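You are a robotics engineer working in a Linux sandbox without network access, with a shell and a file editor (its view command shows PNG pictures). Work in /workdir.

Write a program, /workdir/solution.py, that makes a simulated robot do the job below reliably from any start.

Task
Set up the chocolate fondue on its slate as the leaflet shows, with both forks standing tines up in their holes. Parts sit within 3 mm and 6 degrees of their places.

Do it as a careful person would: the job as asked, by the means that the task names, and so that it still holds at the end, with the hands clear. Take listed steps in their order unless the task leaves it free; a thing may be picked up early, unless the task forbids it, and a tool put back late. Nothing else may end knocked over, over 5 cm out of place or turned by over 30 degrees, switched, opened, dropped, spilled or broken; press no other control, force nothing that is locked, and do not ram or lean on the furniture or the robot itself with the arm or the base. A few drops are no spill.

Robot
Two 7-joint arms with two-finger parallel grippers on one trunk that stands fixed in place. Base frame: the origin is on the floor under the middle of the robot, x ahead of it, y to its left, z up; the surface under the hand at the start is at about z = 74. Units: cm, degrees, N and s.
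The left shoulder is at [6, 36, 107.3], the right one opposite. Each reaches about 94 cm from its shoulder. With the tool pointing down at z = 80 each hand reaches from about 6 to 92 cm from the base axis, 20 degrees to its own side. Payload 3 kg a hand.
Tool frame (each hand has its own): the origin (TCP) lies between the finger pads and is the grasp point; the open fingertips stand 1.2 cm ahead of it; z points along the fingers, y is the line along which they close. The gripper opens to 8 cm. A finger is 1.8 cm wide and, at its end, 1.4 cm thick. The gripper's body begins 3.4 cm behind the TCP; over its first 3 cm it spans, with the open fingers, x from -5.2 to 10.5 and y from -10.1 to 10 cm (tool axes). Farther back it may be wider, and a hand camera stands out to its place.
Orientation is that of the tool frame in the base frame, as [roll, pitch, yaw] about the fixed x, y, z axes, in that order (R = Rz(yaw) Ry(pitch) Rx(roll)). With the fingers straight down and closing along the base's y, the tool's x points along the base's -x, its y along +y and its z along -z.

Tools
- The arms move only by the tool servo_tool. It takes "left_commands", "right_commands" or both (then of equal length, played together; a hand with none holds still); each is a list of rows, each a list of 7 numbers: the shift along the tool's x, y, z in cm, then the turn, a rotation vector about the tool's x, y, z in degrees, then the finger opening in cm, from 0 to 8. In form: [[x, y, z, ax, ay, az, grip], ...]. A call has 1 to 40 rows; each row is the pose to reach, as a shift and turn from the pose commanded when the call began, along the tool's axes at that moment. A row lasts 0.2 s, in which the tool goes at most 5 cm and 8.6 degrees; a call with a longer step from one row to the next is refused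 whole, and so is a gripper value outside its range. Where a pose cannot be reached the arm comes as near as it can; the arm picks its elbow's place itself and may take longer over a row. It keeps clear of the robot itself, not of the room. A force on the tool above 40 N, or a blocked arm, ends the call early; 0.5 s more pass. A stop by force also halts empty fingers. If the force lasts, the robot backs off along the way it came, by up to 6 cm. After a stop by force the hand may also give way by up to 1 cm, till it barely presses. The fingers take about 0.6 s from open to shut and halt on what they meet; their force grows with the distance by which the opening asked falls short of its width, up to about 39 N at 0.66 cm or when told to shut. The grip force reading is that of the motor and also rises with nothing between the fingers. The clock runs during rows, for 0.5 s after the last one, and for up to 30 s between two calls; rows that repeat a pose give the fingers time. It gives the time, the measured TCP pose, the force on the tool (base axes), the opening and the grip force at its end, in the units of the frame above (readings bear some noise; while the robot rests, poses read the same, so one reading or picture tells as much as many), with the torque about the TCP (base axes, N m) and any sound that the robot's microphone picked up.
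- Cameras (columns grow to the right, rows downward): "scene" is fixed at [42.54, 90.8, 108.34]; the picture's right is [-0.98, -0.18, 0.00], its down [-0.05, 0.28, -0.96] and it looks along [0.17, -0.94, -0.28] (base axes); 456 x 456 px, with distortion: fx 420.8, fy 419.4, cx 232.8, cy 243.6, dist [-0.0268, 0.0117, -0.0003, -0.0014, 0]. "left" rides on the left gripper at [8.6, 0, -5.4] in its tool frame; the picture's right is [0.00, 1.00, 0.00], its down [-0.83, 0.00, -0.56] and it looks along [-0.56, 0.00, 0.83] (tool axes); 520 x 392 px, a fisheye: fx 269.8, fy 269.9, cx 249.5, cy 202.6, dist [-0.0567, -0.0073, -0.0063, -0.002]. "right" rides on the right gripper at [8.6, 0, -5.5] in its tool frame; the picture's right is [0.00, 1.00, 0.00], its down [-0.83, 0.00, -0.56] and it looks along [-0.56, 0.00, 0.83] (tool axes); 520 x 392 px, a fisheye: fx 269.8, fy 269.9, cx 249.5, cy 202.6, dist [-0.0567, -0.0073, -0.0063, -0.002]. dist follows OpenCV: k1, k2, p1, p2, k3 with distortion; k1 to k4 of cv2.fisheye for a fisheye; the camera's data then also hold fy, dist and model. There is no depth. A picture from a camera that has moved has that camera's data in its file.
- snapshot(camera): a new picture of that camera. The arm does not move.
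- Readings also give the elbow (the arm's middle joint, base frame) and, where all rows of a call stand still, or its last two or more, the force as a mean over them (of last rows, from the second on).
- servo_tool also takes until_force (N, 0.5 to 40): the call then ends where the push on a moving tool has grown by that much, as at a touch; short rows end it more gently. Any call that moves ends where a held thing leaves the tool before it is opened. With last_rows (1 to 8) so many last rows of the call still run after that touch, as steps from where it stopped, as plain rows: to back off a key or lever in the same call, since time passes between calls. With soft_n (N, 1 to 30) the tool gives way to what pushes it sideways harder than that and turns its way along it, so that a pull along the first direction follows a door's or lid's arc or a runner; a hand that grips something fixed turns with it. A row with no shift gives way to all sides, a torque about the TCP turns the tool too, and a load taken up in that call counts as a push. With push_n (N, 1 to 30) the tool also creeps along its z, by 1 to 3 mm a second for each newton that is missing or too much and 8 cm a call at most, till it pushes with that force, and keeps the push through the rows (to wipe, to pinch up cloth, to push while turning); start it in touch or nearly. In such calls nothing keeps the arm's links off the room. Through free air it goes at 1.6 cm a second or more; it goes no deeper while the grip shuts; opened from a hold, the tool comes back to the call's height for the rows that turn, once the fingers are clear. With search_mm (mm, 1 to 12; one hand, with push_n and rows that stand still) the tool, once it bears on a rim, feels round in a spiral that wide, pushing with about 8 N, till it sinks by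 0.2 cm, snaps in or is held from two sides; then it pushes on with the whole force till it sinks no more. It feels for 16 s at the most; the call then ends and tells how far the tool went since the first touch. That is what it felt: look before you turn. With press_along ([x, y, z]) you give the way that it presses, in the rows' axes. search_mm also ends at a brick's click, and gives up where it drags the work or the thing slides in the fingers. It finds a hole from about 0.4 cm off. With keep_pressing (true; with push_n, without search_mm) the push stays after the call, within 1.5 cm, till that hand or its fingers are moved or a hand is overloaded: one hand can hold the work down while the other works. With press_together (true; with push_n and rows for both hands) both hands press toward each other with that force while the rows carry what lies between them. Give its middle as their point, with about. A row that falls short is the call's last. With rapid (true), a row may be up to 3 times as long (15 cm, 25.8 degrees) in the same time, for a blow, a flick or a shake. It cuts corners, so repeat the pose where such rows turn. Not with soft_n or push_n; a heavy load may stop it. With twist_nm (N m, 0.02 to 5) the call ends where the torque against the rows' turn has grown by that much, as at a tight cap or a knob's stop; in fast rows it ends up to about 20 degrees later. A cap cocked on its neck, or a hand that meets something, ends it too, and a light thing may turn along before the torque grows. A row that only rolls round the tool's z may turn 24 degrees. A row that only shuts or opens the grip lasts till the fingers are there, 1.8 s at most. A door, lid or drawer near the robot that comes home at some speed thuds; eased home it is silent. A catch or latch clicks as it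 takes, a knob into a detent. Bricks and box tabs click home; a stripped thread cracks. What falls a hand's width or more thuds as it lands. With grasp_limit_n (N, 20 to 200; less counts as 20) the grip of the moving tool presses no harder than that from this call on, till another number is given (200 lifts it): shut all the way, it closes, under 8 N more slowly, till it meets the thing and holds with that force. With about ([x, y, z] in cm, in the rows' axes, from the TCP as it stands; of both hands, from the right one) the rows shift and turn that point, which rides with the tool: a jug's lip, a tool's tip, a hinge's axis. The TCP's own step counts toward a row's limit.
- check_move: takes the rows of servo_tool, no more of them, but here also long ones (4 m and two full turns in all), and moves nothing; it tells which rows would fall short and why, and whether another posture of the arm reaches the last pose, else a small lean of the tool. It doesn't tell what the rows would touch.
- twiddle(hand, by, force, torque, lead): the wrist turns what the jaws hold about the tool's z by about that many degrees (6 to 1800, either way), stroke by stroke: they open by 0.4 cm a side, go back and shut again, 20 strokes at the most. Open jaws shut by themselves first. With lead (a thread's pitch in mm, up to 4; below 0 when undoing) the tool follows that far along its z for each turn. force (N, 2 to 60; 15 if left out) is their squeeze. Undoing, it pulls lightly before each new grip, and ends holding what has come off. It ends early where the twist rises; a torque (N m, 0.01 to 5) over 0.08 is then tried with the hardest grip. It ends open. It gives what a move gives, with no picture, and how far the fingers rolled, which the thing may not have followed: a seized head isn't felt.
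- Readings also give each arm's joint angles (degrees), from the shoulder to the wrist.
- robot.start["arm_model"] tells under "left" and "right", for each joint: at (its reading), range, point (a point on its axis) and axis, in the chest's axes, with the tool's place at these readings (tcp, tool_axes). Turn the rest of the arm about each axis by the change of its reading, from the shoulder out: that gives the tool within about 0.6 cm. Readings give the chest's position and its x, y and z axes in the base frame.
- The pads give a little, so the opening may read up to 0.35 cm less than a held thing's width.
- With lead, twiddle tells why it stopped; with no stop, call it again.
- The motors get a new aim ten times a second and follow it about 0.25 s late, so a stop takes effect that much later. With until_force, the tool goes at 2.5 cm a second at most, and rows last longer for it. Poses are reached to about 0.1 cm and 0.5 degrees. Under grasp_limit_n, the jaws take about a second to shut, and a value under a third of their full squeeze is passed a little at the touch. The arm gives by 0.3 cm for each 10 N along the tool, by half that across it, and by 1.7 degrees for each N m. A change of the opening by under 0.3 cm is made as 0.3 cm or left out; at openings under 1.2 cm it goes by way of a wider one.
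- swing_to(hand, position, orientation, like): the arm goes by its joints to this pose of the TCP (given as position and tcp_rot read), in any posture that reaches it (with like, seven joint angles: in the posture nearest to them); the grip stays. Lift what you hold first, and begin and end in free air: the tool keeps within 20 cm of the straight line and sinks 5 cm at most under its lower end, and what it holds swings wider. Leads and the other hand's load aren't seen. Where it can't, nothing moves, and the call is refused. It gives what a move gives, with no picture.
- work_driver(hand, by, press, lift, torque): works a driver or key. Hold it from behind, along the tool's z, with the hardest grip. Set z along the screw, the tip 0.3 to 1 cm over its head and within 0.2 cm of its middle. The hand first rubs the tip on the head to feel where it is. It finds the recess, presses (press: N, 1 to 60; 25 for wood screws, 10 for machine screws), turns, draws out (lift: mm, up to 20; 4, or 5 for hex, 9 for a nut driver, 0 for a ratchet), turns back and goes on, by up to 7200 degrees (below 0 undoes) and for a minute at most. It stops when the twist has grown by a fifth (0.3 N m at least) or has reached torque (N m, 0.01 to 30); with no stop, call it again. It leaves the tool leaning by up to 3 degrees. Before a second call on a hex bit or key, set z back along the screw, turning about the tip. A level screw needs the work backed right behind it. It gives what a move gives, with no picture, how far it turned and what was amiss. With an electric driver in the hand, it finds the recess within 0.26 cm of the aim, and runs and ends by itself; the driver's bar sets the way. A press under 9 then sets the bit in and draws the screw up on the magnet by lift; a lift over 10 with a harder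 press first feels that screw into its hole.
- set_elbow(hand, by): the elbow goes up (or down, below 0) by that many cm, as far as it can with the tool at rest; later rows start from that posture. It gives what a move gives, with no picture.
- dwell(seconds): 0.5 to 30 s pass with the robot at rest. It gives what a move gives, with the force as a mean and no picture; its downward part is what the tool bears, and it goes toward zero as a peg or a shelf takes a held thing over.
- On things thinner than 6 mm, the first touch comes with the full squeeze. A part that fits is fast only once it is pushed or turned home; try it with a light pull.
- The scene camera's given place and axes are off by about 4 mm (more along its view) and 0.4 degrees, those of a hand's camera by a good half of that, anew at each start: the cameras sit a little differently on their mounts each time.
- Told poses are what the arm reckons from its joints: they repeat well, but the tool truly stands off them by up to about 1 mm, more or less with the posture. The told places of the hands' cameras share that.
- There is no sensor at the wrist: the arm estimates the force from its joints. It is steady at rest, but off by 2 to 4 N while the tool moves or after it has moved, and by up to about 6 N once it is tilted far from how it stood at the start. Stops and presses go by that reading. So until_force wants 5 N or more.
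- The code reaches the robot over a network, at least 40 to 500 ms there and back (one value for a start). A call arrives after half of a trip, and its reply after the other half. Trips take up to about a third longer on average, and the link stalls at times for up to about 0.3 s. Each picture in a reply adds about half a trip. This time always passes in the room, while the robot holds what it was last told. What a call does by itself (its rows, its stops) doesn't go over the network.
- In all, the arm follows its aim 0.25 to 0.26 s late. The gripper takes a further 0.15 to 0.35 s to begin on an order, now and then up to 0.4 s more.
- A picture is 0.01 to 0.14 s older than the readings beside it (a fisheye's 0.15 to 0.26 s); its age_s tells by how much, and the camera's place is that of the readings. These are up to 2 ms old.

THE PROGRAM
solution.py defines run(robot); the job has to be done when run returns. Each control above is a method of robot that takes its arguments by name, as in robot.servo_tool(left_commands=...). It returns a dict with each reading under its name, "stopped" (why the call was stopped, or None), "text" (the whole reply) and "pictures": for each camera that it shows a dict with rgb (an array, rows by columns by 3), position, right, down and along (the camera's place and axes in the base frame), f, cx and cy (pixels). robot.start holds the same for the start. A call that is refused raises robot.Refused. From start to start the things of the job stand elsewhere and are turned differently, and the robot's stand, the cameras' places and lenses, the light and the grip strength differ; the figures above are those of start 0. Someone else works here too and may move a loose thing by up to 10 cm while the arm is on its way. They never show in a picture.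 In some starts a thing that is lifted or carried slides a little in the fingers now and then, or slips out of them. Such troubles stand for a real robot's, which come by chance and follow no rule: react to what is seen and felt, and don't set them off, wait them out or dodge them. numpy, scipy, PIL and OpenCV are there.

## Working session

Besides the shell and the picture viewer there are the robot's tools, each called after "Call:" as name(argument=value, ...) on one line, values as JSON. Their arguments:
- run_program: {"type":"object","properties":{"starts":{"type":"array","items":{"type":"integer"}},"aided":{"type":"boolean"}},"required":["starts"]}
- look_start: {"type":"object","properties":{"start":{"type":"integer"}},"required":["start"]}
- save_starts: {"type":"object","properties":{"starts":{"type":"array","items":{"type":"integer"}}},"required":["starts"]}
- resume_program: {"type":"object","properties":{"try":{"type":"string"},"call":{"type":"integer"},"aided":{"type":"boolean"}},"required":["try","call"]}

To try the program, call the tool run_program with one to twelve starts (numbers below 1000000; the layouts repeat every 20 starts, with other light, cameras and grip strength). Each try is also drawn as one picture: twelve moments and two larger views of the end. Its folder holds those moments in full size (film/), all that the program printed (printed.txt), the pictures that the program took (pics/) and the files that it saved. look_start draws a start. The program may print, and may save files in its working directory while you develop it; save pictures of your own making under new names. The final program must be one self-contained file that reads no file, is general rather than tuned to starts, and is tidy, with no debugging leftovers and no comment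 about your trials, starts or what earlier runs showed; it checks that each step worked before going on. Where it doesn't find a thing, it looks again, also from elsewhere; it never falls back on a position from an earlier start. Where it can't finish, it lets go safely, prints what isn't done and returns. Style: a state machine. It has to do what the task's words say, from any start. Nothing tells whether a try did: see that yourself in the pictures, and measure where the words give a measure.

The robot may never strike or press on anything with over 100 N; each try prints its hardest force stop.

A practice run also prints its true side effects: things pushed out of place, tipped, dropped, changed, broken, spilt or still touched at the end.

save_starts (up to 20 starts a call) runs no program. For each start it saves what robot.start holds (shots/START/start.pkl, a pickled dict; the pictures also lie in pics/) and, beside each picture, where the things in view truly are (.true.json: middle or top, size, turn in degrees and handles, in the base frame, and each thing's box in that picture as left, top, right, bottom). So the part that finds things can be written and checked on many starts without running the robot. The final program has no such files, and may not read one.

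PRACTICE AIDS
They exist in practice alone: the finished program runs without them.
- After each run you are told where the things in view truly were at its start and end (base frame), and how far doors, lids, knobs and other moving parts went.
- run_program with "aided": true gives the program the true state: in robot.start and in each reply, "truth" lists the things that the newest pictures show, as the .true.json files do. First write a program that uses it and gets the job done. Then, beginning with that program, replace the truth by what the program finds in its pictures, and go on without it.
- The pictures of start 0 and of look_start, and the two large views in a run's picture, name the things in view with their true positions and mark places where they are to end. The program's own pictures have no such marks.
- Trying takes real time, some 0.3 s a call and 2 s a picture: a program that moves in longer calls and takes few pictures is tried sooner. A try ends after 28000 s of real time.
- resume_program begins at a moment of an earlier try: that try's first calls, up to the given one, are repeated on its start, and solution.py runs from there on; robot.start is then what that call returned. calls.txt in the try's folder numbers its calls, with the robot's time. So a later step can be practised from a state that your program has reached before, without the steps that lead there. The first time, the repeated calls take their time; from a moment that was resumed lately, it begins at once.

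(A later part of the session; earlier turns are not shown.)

```bash
cd /workdir && sed -n 1,330p src/f_job.py
```

```text
# ---------------------------------------------------------------------------------------------- the job

RING_SEAT = SLATE_HEIGHT + LEG_LENGTH - 2 * PEG_LENGTH


@dataclass(eq=False)
class Thing:
    """A thing and its pose, kept relative to what it rides on: the holder, the slate, an arm or nothing."""
    kind: str
    base: object = None
    offset: np.ndarray = None
    seat: object = None
    done: bool = False
    lost: bool = False

    @property
    def known(self):
        return not self.lost and getattr(self.base, "known", True)

    @property
    def pose(self):
        return self.base.pose @ self.offset if self.base else self.offset

    def put(self, pose, base=None):
        self.base, self.offset = base, inverse(base.pose) @ pose if base else pose
        self.seat, self.done, self.lost = None, False, False


@dataclass(eq=False)
class Seat:
    """A place for a kind of part on the slate or in the holder, and how deep the part sinks in there."""
    name: str
    kind: str
    base: Thing
    offset: np.ndarray
    sink: float

    @property
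    def pose(self):
        return self.base.pose @ self.offset


def leaflet(slate):
    """The seats on the slate, in the order of the leaflet's steps."""
    return [Seat("candle", "candle", slate, upright(WARMER, SLATE_HEIGHT - RECESS_DEPTH), RECESS_DEPTH),
            *[Seat(f"leg {n}", "leg", slate, upright(hole, SLATE_HEIGHT - PEG_LENGTH), PEG_LENGTH)
              for n, hole in enumerate(LEG_HOLES, 1)],
            Seat("ring", "ring", slate, upright(WARMER, RING_SEAT), PEG_LENGTH),
            Seat("pot", "pot", slate, upright(WARMER, RING_SEAT + RING_HEIGHT - POT_FOOT), POT_FOOT),
            *[Seat(f"fork {n}", "fork", slate, upright(hole, SLATE_HEIGHT - FORK_SINK), FORK_SINK)
              for n, hole in enumerate(FORK_HOLES, 1)]]


def slots(holder):
    return [Seat("slot", kind, holder, upright(hole, HOLDER_HEIGHT - sink), sink)
            for kind, holes, sink in (("leg", LEG_SLOTS, PEG_LENGTH), ("fork", FORK_SLOTS, FORK_SINK)) for hole in holes]


class Reach(Enum):
    """How well it is known how far a part reaches below the fingers."""
    AS_GRASPED = auto()
    DOUBTFUL = auto()
    FELT = auto()


class State(Enum):
    LOOK_AROUND = auto()
    CALIBRATE = auto()
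    CHOOSE = auto()
    SIGHT = auto()
    APPROACH = auto()
    GRASP = auto()
    LIFT = auto()
    CARRY = auto()
    HAND_OVER = auto()
    ALIGN = auto()
    FEEL = auto()
    INSERT = auto()
    RELEASE = auto()
    CHECK = auto()
    INSPECT = auto()
    RECOVER = auto()
    SEARCH = auto()
    PUT_BACK = auto()
    GIVE_UP = auto()
    PARK = auto()
    END = auto()


MOST_ATTEMPTS = 10
MOST_VISITS = {State.LOOK_AROUND: 4, State.ALIGN: 14, State.RECOVER: 5, State.SEARCH: 4}
LOOKOUTS = [("left", (50, 20, 110), 0), ("right", (50, -16, 110), 0), ("left", (66, 14, 108), 0),
            ("right", (66, -14, 108), 0), ("left", (54, 22, 104), -50), ("right", (48, 0, 104), 50)]
MERIT = {"slate": 1.1, "holder": 1.3, "ring": 1.0, "pot": 0.8, "candle": 1.35}
HOVER = {"candle": 2.8, "leg": 4.5, "ring": 2.4, "pot": 3.4, "fork": 4.6}
LONGEST_SLIDE = {"candle": 0.9, "leg": 2.8, "ring": 0.8, "pot": 1.9, "fork": 3.0}
PERIOD = {"candle": 1, "leg": 1, "ring": 120, "pot": 360, "fork": 180}
END_OVER_END = frame(UP * LEG_LENGTH, turn((180, 0, 0)))
STAND_OFF = frame((0, 0, -15))
WIDE = ("ring", "pot")
NEARBY, NEARBY_UNTURNED = level_offsets(0.9, 0.15, 4.5), level_offsets(0.9, 0.15, 0)
SWINGS = offset_grid(None, None, None, None, (8, 0.4), None)
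NUDGES = [(0, 0), (0, 0), (0.1, 0), (-0.1, 0), (0, 0.1), (0, -0.1), (0, 0), (0.18, 0), (-0.18, 0)]

# Spreads expected in x, y, z and the turns about them.
IN_HAND = {"candle": (0.06, 0.05, 0.03, 1.0, 1.0, 0), "leg": (0.08, 0.08, 0.03, 0.5, 0.4, 0),
           "ring": (0.1, 0.07, 0.1, 1.5, 1.0, 2.0), "pot": (0.1, 0.07, 0.12, 1.5, 0.7, 3.0),
           "fork": (0.08, 0.1, 0.03, 0.7, 0.4, 0)}
HELD_ROUGHLY = (0.2, 0.08, 0.1, 0.7, 2.5, 0)
AS_SEEN = (0.5, 0.5, 0.05, 0.1, 0.1, 3.0)
AS_PUT = (0.2, 0.2, 0.2, 2.0, 2.0, 3.0)


class Job:
    """The state machine. Each state is the method of its name, and returns the next state."""

    def __init__(self, robot):
        self.arms = {hand: Arm(robot, hand) for hand in SIDE}
        self.things = [Thing(kind, lost=True) for kind in ("slate", "holder", "pot", "ring", "candle")]
        self.slate, self.holder = self.things[:2]
        self.steps, self.slots = leaflet(self.slate), slots(self.holder)
        self.things += [Thing(slot.kind, self.holder, slot.offset, slot) for slot in self.slots]
        self.clutter = np.zeros((0, 4))
        self.arm, self.partner = self.arms["left"], None
        self.part = self.plan = self.source = self.hold = None
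        self.reach, self.slid, self.misses = Reach.AS_GRASPED, 0.0, 0
        self.visits, self.attempts, self.shunned = Counter(), Counter(), []
        self.trouble = ""

    def run(self):
        state = State.LOOK_AROUND
        while state is not State.END:
            self.visits[state] += 1
            if self.visits[state] > MOST_VISITS.get(state, np.inf):
                returnable = self.holding and self.source is not None and not self.visits[State.PUT_BACK]
                state = State.PUT_BACK if returnable else State.GIVE_UP
                continue
            try:
                state = getattr(self, state.name.lower())()
            except Setback as setback:
                self.trouble = str(setback)
                self.shun_plan()
                state = {State.GIVE_UP: State.PARK, State.PARK: State.END}.get(state, State.RECOVER)
        names = ", ".join(step.name for step in self.undone)
        print(f"Not done: {names} ({self.trouble})." if names else "The fondue is set up.")

    # ------------------------------------------------------------------------------------------ what is where

    @property
    def undone(self):
        return [step for step in self.steps if not any(thing.done and thing.seat is step for thing in self.things)]

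    @property
    def holding(self):
        return self.part is not None and self.part.base is self.arm

    @property
    def by_tines(self):
        return self.part.kind == "fork" and not self.plan.grasp.rough

    @property
    def gripped(self):
        """Whether the shut fingers have something between them."""
        return self.arm.width > 0.08

    @property
    def goal(self):
        """The pose that the part is to get."""
        return self.plan.seat.pose @ upright((0, 0), 0, self.plan.spin)

    def shun_plan(self):
        if self.plan and not any(plan is self.plan for plan in self.shunned):
            self.shunned.append(self.plan)

    def lose(self, thing):
        thing.lost, thing.done = True, False
        self.trouble = f"the {thing.kind} isn't where it was"
        return State.RECOVER

    def placed(self, *but):
        """Kind and pose of the things whose place is known."""
        return [(thing.kind, thing.pose) for thing in self.things if thing.known and thing not in but]

    def obstacles(self, *but):
        return np.vstack([self.clutter, *[body(*thing) for thing in self.placed(*but)]])

    def free_seats(self, part):
        taken = [thing.seat for thing in self.things if thing is not part]
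        return [seat for seat in self.steps + self.slots if seat.kind == part.kind and seat not in taken]

    def book(self, part, pose, turn_known):
        """Notes where a part was seen: loose, in a seat, or in its seat as the leaflet wants it."""
        part.put(rested(part.kind, pose))
        for seat in self.free_seats(part):
            offset = inverse(seat.pose) @ pose
            centred = apart(seat.pose, pose) < 0.24 and -0.9 < offset[2, 3] < 0.25 and tilt_of(offset) < 3.5
            square = abs(wrap(yaw_of(offset), PERIOD[part.kind])) < 4
            if centred and (square or part.kind in RODS):
                part.put(seat.pose @ upright((0, 0), 0, yaw_of(offset)), seat.base)
                part.seat, part.done = seat, seat in self.steps and square and turn_known

    def group(self, thing):
        """The outline pieces of a thing and of the rods that stand in it, and the other things, which may hide them."""
        rods = [rod for rod in self.things if rod.base is thing and rod.kind in RODS and not rod.lost]
        return [(thing.kind, np.eye(4))] + [(rod.kind, rod.offset) for rod in rods], self.placed(thing, *rods)

    def relocate(self, view, thing):
        """Measures a thing anew, near its last place or else anywhere on the table. Tells whether it was seen."""
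        pieces, others = self.group(thing)
        level = upright(thing.pose[:2, 3], thing.pose[2, 3])
        resting = inverse(level) @ thing.pose
        offsets = NEARBY_UNTURNED if thing.kind in ROUND else NEARBY
        found = fit([view], [(kind, resting @ offset) for kind, offset in pieces], level, ON_TABLE, others, offsets)
        if found.holds(0.35 if lies(thing.pose) else 0.5, 20):
            thing.put(best_turn([view], thing.kind, found.pose @ resting, others))
            return True
        if thing.kind in MERIT:
            found, merit = find(TableMap(view), pieces, others)
            if merit > MERIT[thing.kind]:
                thing.put(found.pose)
                return True
        return False

    def measure_base(self, views):
        """Fits the slate or holder that the seat is on near its last place, and notes that if the fit is good."""
        base = self.plan.seat.base
        pieces, others = self.group(base)
        found = fit(views, pieces, base.pose, AS_SEEN, others)
        if not found.holds(0.7, 40):
            found = max(found, fit(views, pieces, base.pose, AS_SEEN, others, NEARBY), key=lambda f: f.support)
        if found.holds(0.5, 40):
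            base.put(upright(found.pose[:2, 3], TABLE, yaw_of(found.pose)))
        return found

    def note_hold(self):
        """Notes that the working hand has taken the part, which its fingers have centred."""
        grasp, in_hand = self.plan.grasp, inverse(self.arm.pose) @ self.part.pose
        self.hold = inverse(grasp.square) if grasp.rough else shifted(in_hand, (0, -(in_hand @ grasp.pose)[1, 3], 0))
        self.part.put(self.arm.pose @ self.hold, self.arm)
        self.reach = Reach.DOUBTFUL if grasp.rough else Reach.AS_GRASPED
        self.slid, self.misses = 0.0, 0

    def measure_hold(self, view):
        """Measures how the part sits in the fingers, where it may have slid down or swung."""
        if not self.gripped:
            raise Setback(f"the {self.part.kind} has slipped out")
        kind, others, tool = self.part.kind, self.placed(self.part), inverse(self.hold)
        spread = np.multiply(HELD_ROUGHLY if self.plan.grasp.rough else IN_HAND[kind], 3 if self.misses else 1)
        pivot = upright(tool[:2, 3] if kind in WIDE else (0, 0), tool[2, 3], tool_angles(tool)[0])
        pieces, guess = [(kind, inverse(pivot))], self.arm.pose @ self.hold @ pivot
        found = fit([view], pieces, guess, spread, others)
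        if self.misses or not found.holds(0.6):
            found = max(found, fit([view], pieces, guess, spread, others, SWINGS), key=lambda f: f.support)
        if self.reach is not Reach.FELT or not found.holds(0.4):
            slides = [frame(-UP * drop) for drop in np.arange(-0.5, max(LONGEST_SLIDE[kind] - self.slid, 0), 0.05)]
            slid = fit([view], pieces, guess, spread + (0, 0, 0.3, 0, 0, 0), others, np.array(slides))
            drop = -(inverse(guess) @ slid.pose)[2, 3]
            if slid.holds(max(found.support + 0.1, 0.45)) and abs(drop) > 0.2:
                found, self.reach, self.slid = slid, Reach.DOUBTFUL, self.slid + drop
                self.hold = inverse(self.arm.pose) @ found.pose @ inverse(pivot)
        if found.holds(0.4):
            self.part.put(found.pose @ inverse(pivot), self.arm)
        elif self.reach is Reach.AS_GRASPED:
            self.reach = Reach.DOUBTFUL

    # ------------------------------------------------------------------------------------------ getting about

    def travel(self, arm, target):
        """Takes a hand to the target on a way that is clear of all known things. With a part it comes down gently."""
        loaded = self.holding and arm is self.arm
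        if loaded:
            load = body(self.part.kind, self.part.offset)
            way, pace = route(arm.hand, arm.aim, target, arm.width, self.obstacles(self.part), load), 0.7
        else:
            way, pace = route(arm.hand, arm.aim, target, max(arm.opening, arm.width), self.obstacles()), 1.0
        if way is None:
            raise Setback("no clear way")
        sinks = loaded and len(way) > 1 and way[-2][2, 3] > target[2, 3] + 1
        if way:
            arm.move(*way[:len(way) - sinks], step=4.0 * pace, angle_step=8.0 * pace)
        if sinks:
            arm.descend(target)

    def withdraw(self, arm):
        if apart(arm.aim, rest(arm.hand)) > 1:
            self.travel(arm, rest(arm.hand))

    def take_turn(self, hand):
        """Gets the other arm out of the way of the one that is to work."""
        self.arm = self.arms[other(hand)]
        self.withdraw(self.arm)
        self.arm = self.arms[hand]

    def dismiss_partner(self):
        """Opens the other hand, if it is out for a hand-over, and takes it away."""
        partner, self.partner = self.partner, None
        if partner:
            partner.grip(3.4)
            partner.move(partner.aim @ STAND_OFF, step=2.0)
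            self.withdraw(partner)

    def first_free(self, poses):
        """The first of the tool poses that the working arm can take with room to spare, or None."""
        obstacles = self.obstacles()
        return next((pose for pose in poses
                     if burden(self.arm.hand, pose, self.arm.opening, obstacles, least=2.0, ample=2.1) < 3), None)

    def look_from(self, hand, position, yaw):
        self.take_turn(hand)
        self.travel(self.arm, tool_pose(position, yaw))
        return self.arm.look()

    def look_round(self, spot):
        """Pictures of a spot on the table under three turns of the wrist."""
        toward, views = unit((shoulder(self.arm.hand) - spot[:3, 3]) * (1, 1, 0)), []
        for yaw in np.array([-70, 0, 70]) - 25 * SIDE[self.arm.hand]:
            pose = self.first_free(tool_pose((*(spot[:3, 3] + back * toward)[:2], TABLE + rise), yaw)
                                   for back in (4, 8, 12, 16, 20) for rise in (21, 25))
            if pose is not None:
                self.travel(self.arm, pose)
                views.append(self.arm.look())
        return views

    def above_seat(self, gap):
        """The tool pose that holds the part upright at the gap above the mouth of its seat."""
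        return shifted(self.goal, UP * (self.plan.seat.sink + gap)) @ inverse(self.part.offset)

    # ------------------------------------------------------------------------------------------ states: getting ready

    def look_around(self):
```

```bash
cd /workdir && sed -n 330,640p src/f_job.py; cat src/dev_wrap.py
```

```text
    def look_around(self):
        """Finds all that stands on the table, from further lookouts for as long as something is missing."""
        merits, maps = {thing: 0.0 for thing in self.things if thing.lost and thing.kind in MERIT}, []
        for lookout in LOOKOUTS:
            maps.append(TableMap(self.look_from(*lookout)))
            for thing in merits:
                found, merit = find(maps[-1], self.group(thing)[0], [])
                if merit > max(merits[thing], MERIT[thing.kind]):
                    merits[thing] = merit
                    thing.put(found.pose)
            missing = [thing.kind for thing in merits if thing.lost]
            if len(maps) >= 2 and not missing:
                break
        if missing:
            self.trouble = "not found: " + ", ".join(missing)
            return State.GIVE_UP
        if not len(self.clutter):
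            self.clutter = np.vstack([cabinet(maps[0], self.slate.pose), *[clutter(m, self.placed()) for m in maps[:2]]])
        return State.CALIBRATE

    def calibrate(self):
        """Finds how each hand's camera sits on its mount."""
        for hand in ("right", "left"):
            if self.arms[hand].mount is None:
                self.take_turn(hand)
                result = calibrate(self.look_round(self.slate.pose), self.slate.pose, self.placed(self.slate))
                if result is None:
                    return self.lose(self.slate)
                self.arm.mount, self.slate.offset = result
        return State.CHOOSE

    def options(self, part):
        """Ways to deal with a part: (cost, plan, part, its offset). A fallen rod may be stood up in any free seat."""
        planner = Planner(part.kind, self.obstacles(part), self.shunned)
        seats = [part.seat] if part.seat in self.steps else self.free_seats(part)
        if part.kind in RODS and lies(part.pose):
            for end in (np.eye(4), END_OVER_END) if part.kind == "leg" else (np.eye(4),):
                plan = planner.relayed(part.pose @ end, {seat: 4.0 * (seat in self.slots) for seat in seats})
                if plan:
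                    yield plan.cost, plan, part, part.offset @ end
        else:
            plan = planner.direct(part.pose, seats[0], {hand: 0.7 * (hand != self.arm.hand) for hand in SIDE})
            if plan:
                yield plan.cost + 10 * (part.seat is not None), plan, part, part.offset

    def choose(self):
        """Picks the leaflet's next step, and the part, hand and grasp for it."""
        if self.slate.lost or self.holder.lost or any(arm.mount is None for arm in self.arms.values()):
            return State.LOOK_AROUND
        if any(thing.lost for thing in self.things):
            return State.SEARCH
        step = next(iter(self.undone), None)
        self.attempts[step] += 1
        if self.attempts[step] > MOST_ATTEMPTS:
            return State.GIVE_UP
        if step is None:
            return State.INSPECT
        if self.attempts[step] == 1:
            self.shunned.clear()
        options = [option for part in self.things if part.kind == step.kind and not part.done
                   for option in self.options(part)]
        if not options:
            self.trouble = f"no hand can get at the {step.kind}"
            return State.GIVE_UP
        _, self.plan, self.part, self.part.offset = min(options, key=lambda option: option[0])
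        self.visits.clear()
        self.take_turn(self.plan.hand)
        self.arm.opening = self.plan.grasp.jaws
        tricky = step.kind in WIDE or self.attempts[step] > 2 and not self.plan.sequel
        return State.SIGHT if tricky and apart(self.part.pose, self.goal) > 1 else State.APPROACH

    def sight(self):
        """Measures the seat from above beforehand, where the part in the hand will hide much of its surroundings."""
        pose = self.goal @ self.plan.grasp.pose
        above = self.first_free(shifted(pose, UP * rise) for rise in (4, 7, 10))
        self.travel(self.arm, shifted(pose, UP * 4) if above is None else above)
        if not self.measure_base([self.arm.look()]).holds(0.5, 40):
            return self.lose(self.plan.seat.base)
        return State.APPROACH

    # ------------------------------------------------------------------------------------------ states: one part

    def approach(self):
        """Comes down onto the part in stages and looks at it at each, since it may be moved meanwhile."""
        arm, anchor, grasp = self.arm, self.part.base or self.part, self.plan.grasp.pose
        pick, hover = self.part.pose @ grasp, HOVER[self.part.kind]
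        high = self.first_free(at_height(pick, z) for z in np.arange(CRUISE, pick[2, 3] + hover + 3, -3))
        rises = [hover, 0.0] if high is None else [high[2, 3] - pick[2, 3], hover, 0.0]
        self.travel(arm, shifted(pick, UP * rises[0]))
        for rise in rises:
            if rise < rises[0]:
                arm.descend(shifted(pick, UP * rise))
            if not self.relocate(arm.look(), anchor):
                return self.lose(anchor)
            distance, angle = gap_between(pick, self.part.pose @ grasp)
            if distance > (1.5 if rise else 0.4) or angle > 10:
                self.trouble = f"the {anchor.kind} has moved"
                return State.RECOVER
            pick = self.part.pose @ grasp
        return State.GRASP

    def grasp(self):
        arm, part = self.arm, self.part
        arm.settle(part.pose @ self.plan.grasp.pose)
        arm.grip(0.0, grasp_limit_n=20 if part.kind == "candle" else 200)
        if abs(arm.width - self.plan.grasp.width) > min(0.6 * self.plan.grasp.width, 0.3):
            if self.by_tines and self.gripped:
                part.offset = part.offset @ upright((0, 0), 0, 60)
            else:
                self.lose(part)
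            raise Setback(f"the fingers missed the {part.kind}")
        self.source = part.pose
        self.note_hold()
        return State.LIFT

    def lift(self):
        self.arm.move(shifted(self.arm.aim, UP * 2.6), step=1.0)
        self.measure_hold(self.arm.look())
        return State.CARRY

    def carry(self):
        if self.plan.sequel:
            self.travel(self.arm, tool_pose(MEETING))
            self.travel(self.arm, meeting(self.plan) @ inverse(self.part.offset))
            return State.HAND_OVER
        self.travel(self.arm, self.above_seat(2.2))
        return State.ALIGN

    def hand_over(self):
        """The other hand takes a rod that has lain by its top, so that it can be set in from above."""
        giver, taker, grasp = self.arm, self.arms[self.plan.sequel.hand], self.plan.sequel.grasp
        self.measure_hold(giver.look())
        pick = self.part.pose @ grasp.pose
        taker.opening = grasp.jaws
        self.travel(taker, pick @ STAND_OFF)
        self.partner = taker
        taker.move(pick, step=1.0, until_force=10)
        taker.settle(pick)
        taker.grip(0.0, grasp_limit_n=200)
        if not 0.6 * grasp.width < taker.width < 1.6:
            raise Setback(f"the second hand missed the {self.part.kind}")
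        self.arm, self.partner, self.plan, self.source = taker, giver, self.plan.sequel, None
        self.note_hold()
        self.dismiss_partner()
        taker.grip(0.0)
        self.measure_hold(taker.look())
        return State.CARRY

    def align(self):
        """Measures the part in the fingers and the seat's base in the same picture, and lines the two up."""
        base, wide = self.plan.seat.base, self.part.kind in WIDE
        for _ in range(3):
            view, sighted, goal = self.arm.look(), base.offset, self.goal
            self.measure_hold(view)
            if not self.measure_base([view]).holds(0.3 if wide else 0.5, 40):
                self.relocate(view, base)
                raise Setback(f"the {base.kind} isn't where it was")
            if wide and not self.misses and apart(goal, self.goal) < 0.4:
                base.offset = sighted
            if self.reach is Reach.DOUBTFUL and self.part.kind in RODS:
                return State.FEEL
            distance, angle = gap_between(self.arm.pose, self.above_seat(0.6))
            if distance < 0.3 and angle < 1.5:
                break
            self.arm.move(self.above_seat(0.6), step=0.6, angle_step=2.0)
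        return State.INSERT

    def feel(self):
        """Finds how far a rod reaches below the fingers, by touching the flat top beside its hole."""
        arm, seat, obstacles = self.arm, self.plan.seat, self.obstacles(self.part)
        aside = max((shifted(self.above_seat(0.6), step) for step in circle(1.1, 0, 6)),
                    key=lambda pose: clearance(arm.hand, pose, arm.width, obstacles))
        arm.move(at_height(aside, max(arm.aim[2, 3], aside[2, 3])), step=0.6, angle_step=2.0)
        if not arm.lower(arm.aim[2, 3] - aside[2, 3] + 1.8 + max(self.slid, 0)):
            raise Setback(f"the {self.part.kind}'s end isn't felt")
        top = seat.pose[2, 3] + seat.sink
        self.slid += (arm.pose @ self.hold)[2, 3] - top
        self.hold = inverse(arm.pose) @ at_height(arm.pose @ self.hold, top)
        self.part.put(at_height(self.part.pose, top), arm)
        self.reach = Reach.FELT
        arm.move(shifted(arm.aim, UP * 0.6), self.above_seat(0.6), step=0.6, angle_step=2.0)
        return State.ALIGN

    def insert(self):
        """Lowers the part till it bears; a small one gets a second push to find its way in. Else it is lifted again."""
        arm, part, sink = self.arm, self.part, self.plan.seat.sink
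        heading = turn((0, 0, tool_angles(arm.aim)[0]))
        target = shifted(self.above_seat(0.25), heading @ (*NUDGES[self.misses % len(NUDGES)], 0))
        arm.move(target, step=0.3)
        arm.settle(target, part.offset)
        height = sink + 0.25
        for force in (6,) if part.kind in WIDE else (6, 12):
            arm.lower(height + 0.9 + (0 if part.kind in RODS else max(self.slid, 0)), force)
            if not self.gripped:
                raise Setback(f"the {part.kind} has slipped out")
            height = part.pose[2, 3] - self.goal[2, 3]
            if height < 0.5 * sink:
                part.put(self.goal)
                return State.RELEASE
        arm.move(shifted(arm.aim, UP * (sink + 0.3)), step=0.6)
        self.trouble = f"the {part.kind} doesn't go into its seat"
        self.reach, self.misses = Reach.DOUBTFUL, self.misses + 1
        return State.ALIGN

    def release(self):
        self.arm.grip(self.plan.grasp.jaws - 0.6)
        self.arm.move(shifted(self.arm.aim, UP * 4), step=1.5)
        return State.CHECK

    def check(self):
        """Sees whether the part that was let go sits in its seat; the pot, which has play there, from several sides."""
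        part, base = self.part, self.plan.seat.base
        views = self.look_round(part.pose) if part.kind == "pot" else []
        views = views or [self.arm.look()]
        offset = inverse(base.pose) @ part.pose
        self.measure_base(views)
        found = fit(views, [(part.kind, np.eye(4))], base.pose @ offset, AS_PUT, self.placed(part))
        if not found.holds(0.5):
            return self.lose(part)
        pose = best_turn(views, part.kind, found.pose, self.placed(part)) if part.kind == "pot" else found.pose
        self.book(part, pose, part.kind != "fork" or self.by_tines)
        if not part.done:
            self.trouble = f"the {part.kind} doesn't sit as it should"
        return State.CHOOSE

    # ------------------------------------------------------------------------------------------ states: ending, mending

    def inspect(self):
        """Looks the finished fondue over once more."""
        return State.PARK if self.audit(self.look_round(self.slate.pose)) else State.CHOOSE

    def audit(self, views):
        """Tells whether all seated parts that the pictures show are still there; the pot vouches for the ring."""
        for part in self.things:
            if part.seat and part.known and part.kind != "ring":
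                found = fit(views, [(part.kind, np.eye(4))], part.pose, AS_PUT, self.placed(part))
                if found.seen >= 60 and found.support < 0.3:
                    self.lose(part)
        return not any(thing.lost for thing in self.things)

    def recover(self):
        """Backs off upward: with the part if it is still held, else with open fingers."""
        arm = self.arm
        self.dismiss_partner()
        if self.holding:
            arm.grip(0.0)
            if self.gripped:
                arm.move(shifted(arm.aim, UP * 2))
                return State.CARRY
            self.part.put(self.part.pose)
            self.lose(self.part)
        if self.plan and arm.hand == self.plan.hand and arm.opening < self.plan.grasp.jaws - 0.7:
            arm.grip(self.plan.grasp.jaws)
        if arm.aim[2, 3] < CRUISE:
            arm.move(at_height(arm.aim, min(arm.aim[2, 3] + 8, CRUISE)), step=2.0)
        return State.CHOOSE

    def sweeps(self, spot):
        """Sets of pictures to seek a part in, each with how far from its last spot, and what fit is then good enough."""
        yield self.look_round(spot), 22, 0.65
        yield [self.look_from(*lookout) for lookout in LOOKOUTS[:4]], 60, 0.56
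        for hand, base in (("left", self.slate), ("right", self.holder)):
            self.take_turn(hand)
            yield self.look_round(base.pose), 60, 0.56

    def search(self):
        """Looks for a part that has fallen or been moved: round its last place first, then from elsewhere."""
        part = next(thing for thing in self.things if thing.lost)
        seats = [seat.pose for seat in self.free_seats(part)]
        best, taken = Fit(part.pose), []
        for views, radius, enough in self.sweeps(part.pose):
            if views:
                area = surroundings(part.pose, radius, self.clutter)
                best = max(best, locate(views, part.kind, part.pose, area, seats, self.placed()), key=lambda f: f.support)
            taken += views
            if best.support >= enough:
                break
        if not best.support:
            self.trouble = f"not found: {part.kind}"
            return State.GIVE_UP
        self.book(part, best.pose, part.kind != "fork")
        self.audit(taken)
        return State.CHOOSE

    def put_back(self):
        """Returns a part that can't be seated to where it was taken from, so that it can be taken in another way."""
        self.shun_plan()
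        self.travel(self.arm, shifted(self.source, UP * 2) @ inverse(self.part.offset))
        self.arm.lower(2.6 + max(self.slid, 0))
        self.part.put(self.part.pose)
        return State.RELEASE

    def give_up(self):
        """Sets down what is still held."""
        self.dismiss_partner()
        if self.holding:
            self.arm.lower(body(self.part.kind, self.part.pose)[:, 2].min() - TABLE + 1)
            self.arm.grip(self.plan.grasp.jaws)
            self.part.put(self.part.pose)
        return State.PARK

    def park(self):
        self.withdraw(self.arm)
        self.withdraw(self.arms[other(self.arm.hand)])
        return State.END


def run(robot):
    Job(robot).run()


# ---- dev logging
import pickle,time,traceback
_print=print; _TXT=[]
def print(*a,**k):
    s=' '.join(map(str,a)); _TXT.append(s)
    if s.startswith(('Not done','The fondue')): _print(s[:150])
_LOG=[]; _J=[None]; _ST=['']; _TR=[None]
def _pv(P): return np.r_[P[:3,3],Rotation.from_matrix(P[:3,:3]).as_rotvec(degrees=True)]
class _R:
    def __init__(s,r): s.r=r; s.start=r.start; s.Refused=r.Refused
    def snapshot(s,**k):
        r=s.r.snapshot(**k); j=_J[0]; a=j.arms.get(k['camera']); _TR[0]=r.get('truth')
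        _LOG.append(dict(tag=_ST[0],t=a and a.reply['t'],hand=k['camera'],pic=r['pictures'][k['camera']],truth=r.get('truth'),pose=a and a.pose,width=a and a.width,mount=a and a.mount,kind=j.part.kind if j.part else '',
            world=[(t.kind,t.pose if t.known else None,type(t.base).__name__ if isinstance(t.base,Arm) else t.base and t.base.kind) for t in j.things],part=j.things.index(j.part) if j.part else None,hold=j.hold,grasp=j.plan and j.plan.grasp.pose,seats=[x.pose for x in j.free_seats(t)] if _ST[0]=='search' and (t:=next((t for t in j.things if t.lost),None)) else None,lost=[(t.kind,t.pose) for t in j.things if t.lost and t.offset is not None],clutter=j.clutter))
        return r
    def __getattr__(s,n):
        def f(**k):
            r=getattr(s.r,n)(**k)
            if r.get('stopped') and 'as much as was asked' not in r['stopped']: print('    STOP',r['stopped'])
            snd=[l for l in r['text'].split('\n') if 'sound' in l.lower() or 'heard' in l.lower()]
            if snd: print('    SOUND',snd)
            return r
        return f
_fit=fit
def fit(views,pieces,guess,freedom=ON_TABLE,others=(),offsets=None):
    f=_fit(views,pieces,guess,freedom,others,offsets)
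    import sys
    who=sys._getframe(1).f_code.co_name
    if who not in('find','calibrate','best_turn') and who not in('merit','<listcomp>') and (who!='locate' or f.support>.5) and (who!='audit' or f.support<.6): print(f'    [{len(_LOG)-1}] {who} {pieces[0][0]}{"*" if offsets is not None else ""} s{f.support:.2f}/{f.seen}',_pv(inverse(guess)@f.pose))
    return f
_find=find
def find(m,pieces,others,*a,**k):
    f,mer=_find(m,pieces,others,*a,**k); print(f'    [{len(_LOG)-1}] find {pieces[0][0]} m{mer:.2f}',*((f'{f.support:.2f}/{f.seen}',f.pose[:3,3],round(yaw_of(f.pose))) if f else ())); return f,mer
def _wrap(name):
    m=getattr(Job,name)
    def g(j):
        _ST[0]=name; t0=time.process_time()
        print(f"{name} {j.plan.seat.name if j.plan else ''} t{max(a.reply['t'] for a in j.arms.values())}")
        if name=='choose' and j.undone and j.undone[0].name==STOP_AT and not any(t.lost for t in j.things): j.trouble='dev stop'; return State.PARK
        try: r=_drop(j) if name=='carry' and _DROPS(j) else m(j)
        except Setback as e: print('    SETBACK',e); raise
        if r in(State.RECOVER,State.GIVE_UP) or name=='check' and not j.part.done: print('    TROUBLE',j.trouble)
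        if name=='choose' and r in(State.SIGHT,State.APPROACH): print('    plan',j.plan.seat.name,j.plan.hand,j.part.pose[:3,3],tool_angles(j.part.pose@j.plan.grasp.pose),tool_angles(j.goal@(j.plan.sequel or j.plan).grasp.pose),round(j.plan.cost,1),*(('RELAY',j.plan.grasp.pose[:3,3],j.plan.grasp.square[:3,2],j.plan.grasp.square[:3,0],round(gap_between(j.plan.grasp.pose,j.plan.grasp.square)[1])) if j.plan.sequel else ()))
        if name=='hand_over': print('    width',j.arm.width,j.arm.reply['left_contact_force'],j.arm.reply['right_contact_force'])
        if name=='choose' and r is State.SIGHT and j.part.kind=='pot' and j.attempts[j.plan.seat]==1 and _RNG[0].random()<MISTURN: j.plan.spin+=_RNG[0].choice([-9,-6,6,9]); print('    MISTURN',j.plan.spin)
        if name=='feel': print('    slid',round(j.slid,2))
        if name=='calibrate': print('    mounts',*[_pv(a.mount) for a in j.arms.values() if a.mount is not None])
        if name=='grasp': print('    width',j.arm.width)
        if name in('check',) and _TR[0]:
            T=_TR[0]['things'] if isinstance(_TR[0],dict) else _TR[0]
            print('    truth',[(t['centre'],t['yaw'],t['tilt'],t['foot_top_z']) for t in T if t['name'].endswith(j.part.kind) and np.linalg.norm(np.array(t['centre'][:2])-j.goal[:2,3])<3.2],j.goal[:3,3])
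        if time.process_time()-t0>5: print('    cpu',round(time.process_time()-t0,1))
        return r
    setattr(Job,name,g)
for _s in State:
    if hasattr(Job,_s.name.lower()): _wrap(_s.name.lower())
_lower=Arm.lower
def _low(a,d,*x,**k):
    j=_J[0]; off=lambda:(j.part.pose[:3,3]-j.goal[:3,3])@turn((0,0,tool_angles(a.aim)[0]))
    b=off(); r=_lower(a,d,*x,**k); print('    lower',r,b,'->',off(),a.reply[a.hand+'_contact_force']); return r
Arm.lower=_low
_locate=locate
def locate(views,kind,*a):
    p=_locate(views,kind,*a); print('    LOCATE',kind,len(views),round(p.support,2),p.seen,p.pose[:3,3],p.pose[:3,2])
    if _TR[0]: print('      truth',[(t['centre'],t['yaw'],t['tilt']) for t in (_TR[0]['things'] if isinstance(_TR[0],dict) else _TR[0]) if t['name'].endswith(kind)])
    return p
DROP=dict(leg=.5); MISTURN=0; STOP_AT='ring'
_RNG=[None]; _DONE=set()
def _DROPS(j):
    k=j.part
    if k in _DONE: return False
    _DONE.add(k); return _RNG[0].random()<DROP.get(k.kind,0)
def _drop(j):
    a=j.arm; way=route(a.hand,a.aim,j.above_seat(2.2),a.width,j.obstacles(j.part),body(j.part.kind,j.part.offset))
    poses,start=[],a.aim
    for t in way: poses+=between(a.hand,start,t,eased(2.8,5.6)); start=t
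    poses+=[start]*3
    n=int(_RNG[0].integers(1,5 if j.part.kind=='pot' else len(poses)-3)); aim=a.aim
    if n>2: a.play(poses[:n-2])
    a.opening=j.plan.grasp.jaws; a.play(poses[max(n-2,0):n+2]); a.play([a.aim]*3)
    print('    DROP',j.part.kind,n,len(poses),j.part.pose[:3,3])
    raise Setback('forced drop')
def run(robot):
    _RNG[0]=np.random.default_rng(int(np.asarray(robot.start['pictures']['left']['rgb'],np.int64).sum()))
    np.set_printoptions(precision=2,suppress=True,linewidth=200)
    j=_J[0]=Job(_R(robot))
    try: j.run()
    except Exception: traceback.print_exc(); raise
    finally: pickle.dump(_LOG,open('log.pkl','wb')); open('dev.txt','w').write('\n'.join(_TXT)+'\n')
```

```bash
cd /workdir && cp -r src tmp/src_v15 && cat sub.py && cat an.py && ls runs | tail -30 && sed -n 1,80p runs/019_start174/dev.txt | cut -c1-170 | head -5
```

```text
def sub(p,*pairs):
    s=open(p).read()
    for a,b in pairs:
        assert s.count(a)==1,(p,a,s.count(a)); s=s.replace(a,b)
    open(p,'w').write(s)
import sys,glob,re
exec(open('dv.py').read())
def TT(e): t=e['truth']; return (t['things'] if isinstance(t,dict) else t) or []
H={'leg':3.9,'fork':8.1,'candle':.9,'ring':.5,'pot':2.85}
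for d in sorted(sum([glob.glob(f'runs/{a}*') for a in sys.argv[1:]],[])):
    import os
    if not os.path.exists(d+'/log.pkl'): continue
    L=pickle.load(open(d+'/log.pkl','rb')); txt=open(d+'/dev.txt').read().split('\n')
    print('==',d,len(L),'pics; lowers',sum('lower' in l for l in txt))
    for i,l in enumerate(txt):
        if any(w in l for w in('SETBACK','STOP','SOUND','Not done','TROUBLE','DROP','LOCATE','      truth','slid ')): print('   ',[x for x in txt[:i] if x[:1]!=' '][-1],'|',l.strip()[:110])
        if l.strip().startswith('lower'):
            v=[float(x) for x in re.findall(r'-?\d+\.\d*',l)]
            if abs(v[5])>.3 or 'False' in l: print('   ',[x for x in txt[:i] if x[:1]!=' '][-1],'|',l.strip())
    if not L[0]['truth']: continue
    last=None
    for k,e in enumerate(L):
        if e['tag'] in('lift','align','insert') :
            if e['tag']=='lift': hold=e['hold']; last=np.zeros(3)
            c=carry(e['pose']@hold,(0,-2.6 if e['kind']=='pot' else 0,H[e['kind']]))
            ts=[t for t in TT(e) if t['name'].endswith(e['kind'])]
            if not ts: continue
            t=min(ts,key=lambda t:np.linalg.norm(t['centre']-c)); dd=(t['centre']-c)@e['pose'][:3,:3]
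            if np.linalg.norm(dd-last)>.25: print(f"    [{k}] {e['tag']} {e['kind']} true offset in tool",dd,'tilt',t['tilt'],'w',e['width']); last=dd
015_start142
016_start144
016_start146
016_start151
016_start153
016_start155
016_start156
016_start158
016_start160
017_start162
017_start163
017_start164
017_start165
017_start167
017_start168
017_start169
017_start170
017_start172
017_start174
017_start175
017_start177
018_start2
019_start162
019_start163
019_start165
019_start167
019_start168
019_start174
019_start175
019_start177
look_around  t0.0
    [0] find slate m1.56 0.64/222 [63.11 -5.09 74.  ] 161
    [0] find holder m1.54 0.84/342 [ 66.83 -23.49  74.  ] -79
    [0] find pot m1.12 0.63/136 [73.81 14.03 74.  ] -100
    [0] find ring m1.46 0.61/170 [49.47 19.13 74.  ] -23
```

```bash
cd /workdir && cat mc3.py && cat ls4.py && grep -n "relocate leg" runs/019_start*/dev.txt | cut -c1-140 | head -60
```

```text
import os; os.environ['OMP_NUM_THREADS']='1'
exec(open('mc1.py').read().split("if __name__")[0])
kind=sys.argv[1]; R=[]; bad=[]; t0=time.time()
for i in range(int(sys.argv[2])):
    P,things,cl,free,z=sample(kind); obs=np.vstack([cl]+[body(*t) for t in things])
    Qs=(P,P@END_OVER_END)[:1+(kind=='leg')]; pl=Planner(kind,obs,[])
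    ps=[(p,Q) for Q in Qs if (p:=pl.relayed(Q,{s:4.*(s.name=='slot') for s in free}))]
    way=skew=slot=0
    if ps:
        p,Q=min(ps,key=lambda a:a[0].cost); skew=gap_between(p.grasp.pose,p.grasp.square)[1]>1; slot=p.seat.name=='slot'
        pick=Q@p.grasp.pose; off=inverse(p.grasp.square); off2=inverse(p.sequel.grasp.pose); M=meeting(p); h2=p.sequel.hand
        ws=[route(p.hand,rest(p.hand),shifted(pick,UP*4.5),p.grasp.jaws,obs),route(p.hand,shifted(pick,UP*2.6),tool_pose(MEETING),1.3,obs,body(kind,off)),route(p.hand,tool_pose(MEETING),M@p.grasp.square,1.3,obs,body(kind,off)),
            route(h2,M@p.sequel.grasp.pose,shifted(p.seat.pose@upright((0,0),0,p.spin),UP*(p.seat.sink+2.2))@p.sequel.grasp.pose,1.3,obs,body(kind,off2))]
        way=all(w is not None for w in ws)
        if not way: print('noway',[w is not None for w in ws],p.hand,pick[:3,3],tool_angles(pick),tool_angles(M@p.grasp.square))
    else: bad.append((P,things,cl,free,z))
    R.append((z,bool(ps),way,skew,slot))
R=np.array(R,float); print(kind,R[:,1:].mean(0),{z:(int((R[:,0]==z).sum()),R[R[:,0]==z,1:].mean(0)) for z in(0,2,2.6)},(time.time()-t0)/len(R))
pickle.dump([(P,things,cl,z) for P,things,cl,free,z in bad],open(f'tmp/bad_{kind}.pkl','wb'))
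import sys,os
os.environ['OMP_NUM_THREADS']='1'
exec(open('ls1.py').read().split("if __name__")[0]); exec(open('src/f_job.py').read())
cv2.setNumThreads(1)
from multiprocessing import Pool
C=[c for c in pickle.load(open('tmp/cases.pkl','rb')) if c['kind'] in sys.argv[1].split(',')]
SL=slice(*map(int,sys.argv[2].split(':'))) if len(sys.argv)>2 else slice(0,3); RAD=22 if SL.stop==3 else 45
C=[c for c in C if len(c['es'])>=min(SL.stop,5) or SL.stop==3]
H={'leg':3.9,'fork':8.1,'candle':.9,'ring':.5,'pot':2.85}
_fit=fit; F=[]
def fit(v,p,*a,**k):
    f=_fit(v,p,*a,**k)
    if p[0][0] in H: F.append((f,f.pose@p[0][1]))
    return f
def one(n):
    F.clear()
    c=C[n]; kind=c['kind']; vs=[V(e,I if e['mount'] is None else e['mount']) for e in c['es'][SL]]; t0=time.time()
    if not vs: return c['name']+' noviews'
    f=locate(vs,kind,c['spot'],surroundings(c['spot'],RAD,c['clutter']),c['seats'],c['known'])
    P=(rested(kind,f.pose) if rested.__code__.co_argcount==2 else rested(f.pose)) if f.support else None
    D=lambda P:min([np.linalg.norm(carry(P,(0,-2.6*(kind=='pot'),H[kind]))-t['centre']) for t in c['truth']]+[99])
    t=min(c['truth'],key=lambda t:np.linalg.norm(t['centre'][:2]-c['spot'][:2,3]))
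    bad=max([(round(f.support,2),f.seen,round(D(Q),1)) for f,Q in F if D(Q)>1.5 and f.seen>=60 and can_rest(kind,Q,c['known'])]+[(0,0,0)])
    flag='MISS' if P is None else 'WRONG' if D(P)>.7 else ''
    return f"{c['name']} {kind} tilt{t['tilt']} z{t['centre'][2]} far{np.linalg.norm(t['centre'][:2]-c['spot'][:2,3]):.0f} -> "+('' if P is None else f'd{D(P):.2f} tilt{tilt_of(P):.0f} s{f.support:.2f}')+f' bad{bad[0]}/{bad[1]}@{bad[2]} {time.time()-t0:.0f}s {flag}'
with Pool(2) as p:
    for l in p.imap(one,range(len(C))): print(l,flush=True)
runs/019_start163/dev.txt:157:    [43] relocate leg* s0.48/66 [0.21 0.05 0.   0.   0.   2.43]
runs/019_start163/dev.txt:158:    [44] relocate leg* s0.42/59 [-0.01 -0.1   0.    0.    0.   -0.37]
runs/019_start163/dev.txt:159:    [45] relocate leg* s0.45/57 [-0.61  0.95  0.    0.    0.   -1.11]
runs/019_start163/dev.txt:165:    [46] relocate leg* s0.60/68 [ 0.16 -1.01  0.    0.    0.   -3.51]
runs/019_start163/dev.txt:166:    [47] relocate leg* s0.55/64 [0.23 0.01 0.   0.   0.   2.32]
runs/019_start163/dev.txt:167:    [48] relocate leg* s0.32/60 [0.26 0.18 0.   0.   0.   2.78]
runs/019_start163/dev.txt:199:    [52] relocate leg* s0.46/66 [ 0.07 -0.09  0.    0.    0.    1.21]
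runs/019_start163/dev.txt:200:    [53] relocate leg* s0.41/59 [ 0.07 -0.    0.    0.    0.    0.3 ]
runs/019_start163/dev.txt:201:    [54] relocate leg* s0.44/57 [ 0.09 -0.15  0.    0.    0.    0.25]
runs/019_start163/dev.txt:246:    [65] relocate leg* s0.16/64 [-0.92  0.37  0.    0.    0.    4.51]
runs/019_start163/dev.txt:278:    [74] relocate leg* s0.58/74 [0.37 1.04 0.   0.   0.   2.26]
runs/019_start163/dev.txt:286:    [76] relocate leg* s0.47/73 [-0.94  0.6   0.    0.    0.   -0.71]
runs/019_start163/dev.txt:312:    [84] relocate leg* s0.42/64 [0.53 1.05 0.   0.   0.   8.54]
runs/019_start165/dev.txt:85:    [26] relocate leg* s0.54/66 [-0.05  0.05  0.    0.    0.    0.95]
runs/019_start165/dev.txt:86:    [27] relocate leg* s0.43/64 [-0.07  0.    0.    0.    0.   -0.3 ]
runs/019_start165/dev.txt:87:    [28] relocate leg* s0.36/57 [ 0.12  0.08  0.    0.    0.   -0.23]
runs/019_start165/dev.txt:164:    [46] relocate leg* s0.44/66 [-0.06  0.11  0.    0.    0.   -0.03]
runs/019_start165/dev.txt:165:    [47] relocate leg* s0.36/64 [-0.02 -0.04  0.    0.    0.    1.04]
runs/019_start165/dev.txt:166:    [48] relocate leg* s0.39/57 [ 0.11 -0.16  0.    0.    0.   -4.21]
runs/019_start165/dev.txt:253:    [65] relocate leg* s0.58/66 [-0.03 -0.04  0.    0.    0.   -0.08]
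runs/019_start165/dev.txt:254:    [66] relocate leg* s0.41/64 [-0.07  0.02  0.    0.    0.   -0.22]
runs/019_start165/dev.txt:255:    [67] relocate leg* s0.40/58 [-0.22  0.3   0.    0.    0.   -2.62]
runs/019_start168/dev.txt:162:    [43] relocate leg* s0.75/67 [ 0.01 -0.1   0.    0.    0.    0.5 ]
runs/019_start168/dev.txt:163:    [44] relocate leg* s0.36/65 [ 0.14 -0.03  0.    0.    0.    1.09]
runs/019_start168/dev.txt:164:    [45] relocate leg* s0.33/57 [-0.02  0.6   0.    0.    0.   -1.12]
runs/019_start168/dev.txt:194:    [49] relocate leg* s0.73/67 [ 0.05 -0.01  0.    0.    0.    0.27]
runs/019_start168/dev.txt:195:    [50] relocate leg* s0.43/64 [-0.07 -0.05  0.    0.    0.    1.28]
runs/019_start168/dev.txt:196:    [51] relocate leg* s0.41/54 [ 0.18 -0.07  0.    0.    0.    0.02]
runs/019_start174/dev.txt:73:    [22] relocate leg* s0.69/65 [-0.01 -0.04  0.    0.    0.    4.5 ]
runs/019_start174/dev.txt:74:    [23] relocate leg* s0.75/67 [-0.    0.07  0.    0.    0.    1.5 ]
runs/019_start174/dev.txt:75:    [24] relocate leg* s0.69/59 [-0.03  0.    0.    0.    0.   -0.  ]
runs/019_start174/dev.txt:135:    [40] relocate leg* s0.64/74 [-0.01  0.05  0.    0.    0.    0.76]
runs/019_start174/dev.txt:136:    [41] relocate leg* s0.49/75 [-0.16 -0.03  0.    0.    0.    0.32]
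runs/019_start174/dev.txt:137:    [42] relocate leg* s0.65/70 [ 0.13  0.01  0.    0.    0.   -0.64]
runs/019_start175/dev.txt:88:    [26] relocate leg* s0.56/66 [0.2  0.07 0.   0.   0.   0.23]
runs/019_start175/dev.txt:89:    [27] relocate leg* s0.44/64 [-0.06 -0.06  0.    0.    0.    0.92]
runs/019_start175/dev.txt:90:    [28] relocate leg* s0.36/59 [ 0.11 -0.06  0.    0.    0.   -3.07]
runs/019_start175/dev.txt:182:    [49] relocate leg* s0.50/64 [ 0.03 -0.    0.    0.    0.    1.51]
runs/019_start175/dev.txt:202:    [54] relocate leg* s0.72/64 [ 0.03  0.01  0.    0.    0.   -4.5 ]
runs/019_start175/dev.txt:203:    [55] relocate leg* s0.78/67 [0.01 0.03 0.   0.   0.   4.5 ]
runs/019_start175/dev.txt:204:    [56] relocate leg* s0.83/63 [ 0.02 -0.01  0.    0.    0.   -1.53]
runs/019_start177/dev.txt:101:    [29] relocate leg* s0.54/68 [ 0.03 -0.    0.    0.    0.    0.86]
runs/019_start177/dev.txt:102:    [30] relocate leg* s0.39/64 [-0.12 -0.26  0.    0.    0.    0.31]
runs/019_start177/dev.txt:103:    [31] relocate leg* s0.30/60 [ 0.02  0.27  0.    0.    0.   -4.05]
runs/019_start177/dev.txt:130:    [35] relocate leg* s0.49/68 [-0.07  0.02  0.    0.    0.   -0.4 ]
runs/019_start177/dev.txt:131:    [36] relocate leg* s0.49/64 [-0.05 -0.06  0.    0.    0.   -1.63]
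runs/019_start177/dev.txt:132:    [37] relocate leg* s0.30/57 [-0.13 -0.2   0.    0.    0.    2.8 ]
runs/019_start177/dev.txt:158:    [41] relocate leg* s0.48/68 [ 0.01  0.    0.    0.    0.   -0.24]
runs/019_start177/dev.txt:159:    [42] relocate leg* s0.38/64 [-0.1  -0.21  0.    0.    0.   -0.08]
runs/019_start177/dev.txt:160:    [43] relocate leg* s0.37/60 [-0.    0.15  0.    0.    0.   -1.17]
runs/019_start177/dev.txt:228:    [57] relocate leg* s0.76/68 [-0.05 -0.01  0.    0.    0.   -1.04]
runs/019_start177/dev.txt:229:    [58] relocate leg* s0.55/66 [ 0.06 -0.09  0.    0.    0.    1.55]
runs/019_start177/dev.txt:230:    [59] relocate leg* s0.42/59 [ 0.08 -0.08  0.    0.    0.   -0.78]
```

```bash
cd /workdir && python ov.py 019:177:29:raw 019:177:30:raw 019:177:31:raw 019:168:44:raw 019:165:47:raw 019:163:48:raw 2>&1 | tail -3; cat ov.py
```

```text
exec(open('dv.py').read()); exec(open('src/f_job.py').read())
import sys
ims=[]
for a in sys.argv[1:]:
    r,s,k,*m=a.split(':'); e=LD((int(r),int(s)))[int(k)]; v=V(e,I if e['mount'] is None else e['mount'])
    if m and m[0]=='raw':
        im=(255*(e['pic']['rgb']/255)**.6).astype(np.uint8)[::-1,::-1,::-1]; im=cv2.resize(im,(520,392)); im=np.vstack([im,np.zeros((128,520,3),np.uint8)]); cv2.putText(im,a+' '+e['tag'],(3,410),0,.5,(255,255,0),1); ims.append(im); continue
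    P=e['world'][e['part']][1]; ims.append(overlay(v,[(e['kind'],I)],P,OT(e),520,a+' '+e['tag']))
sheet(ims,3)
```

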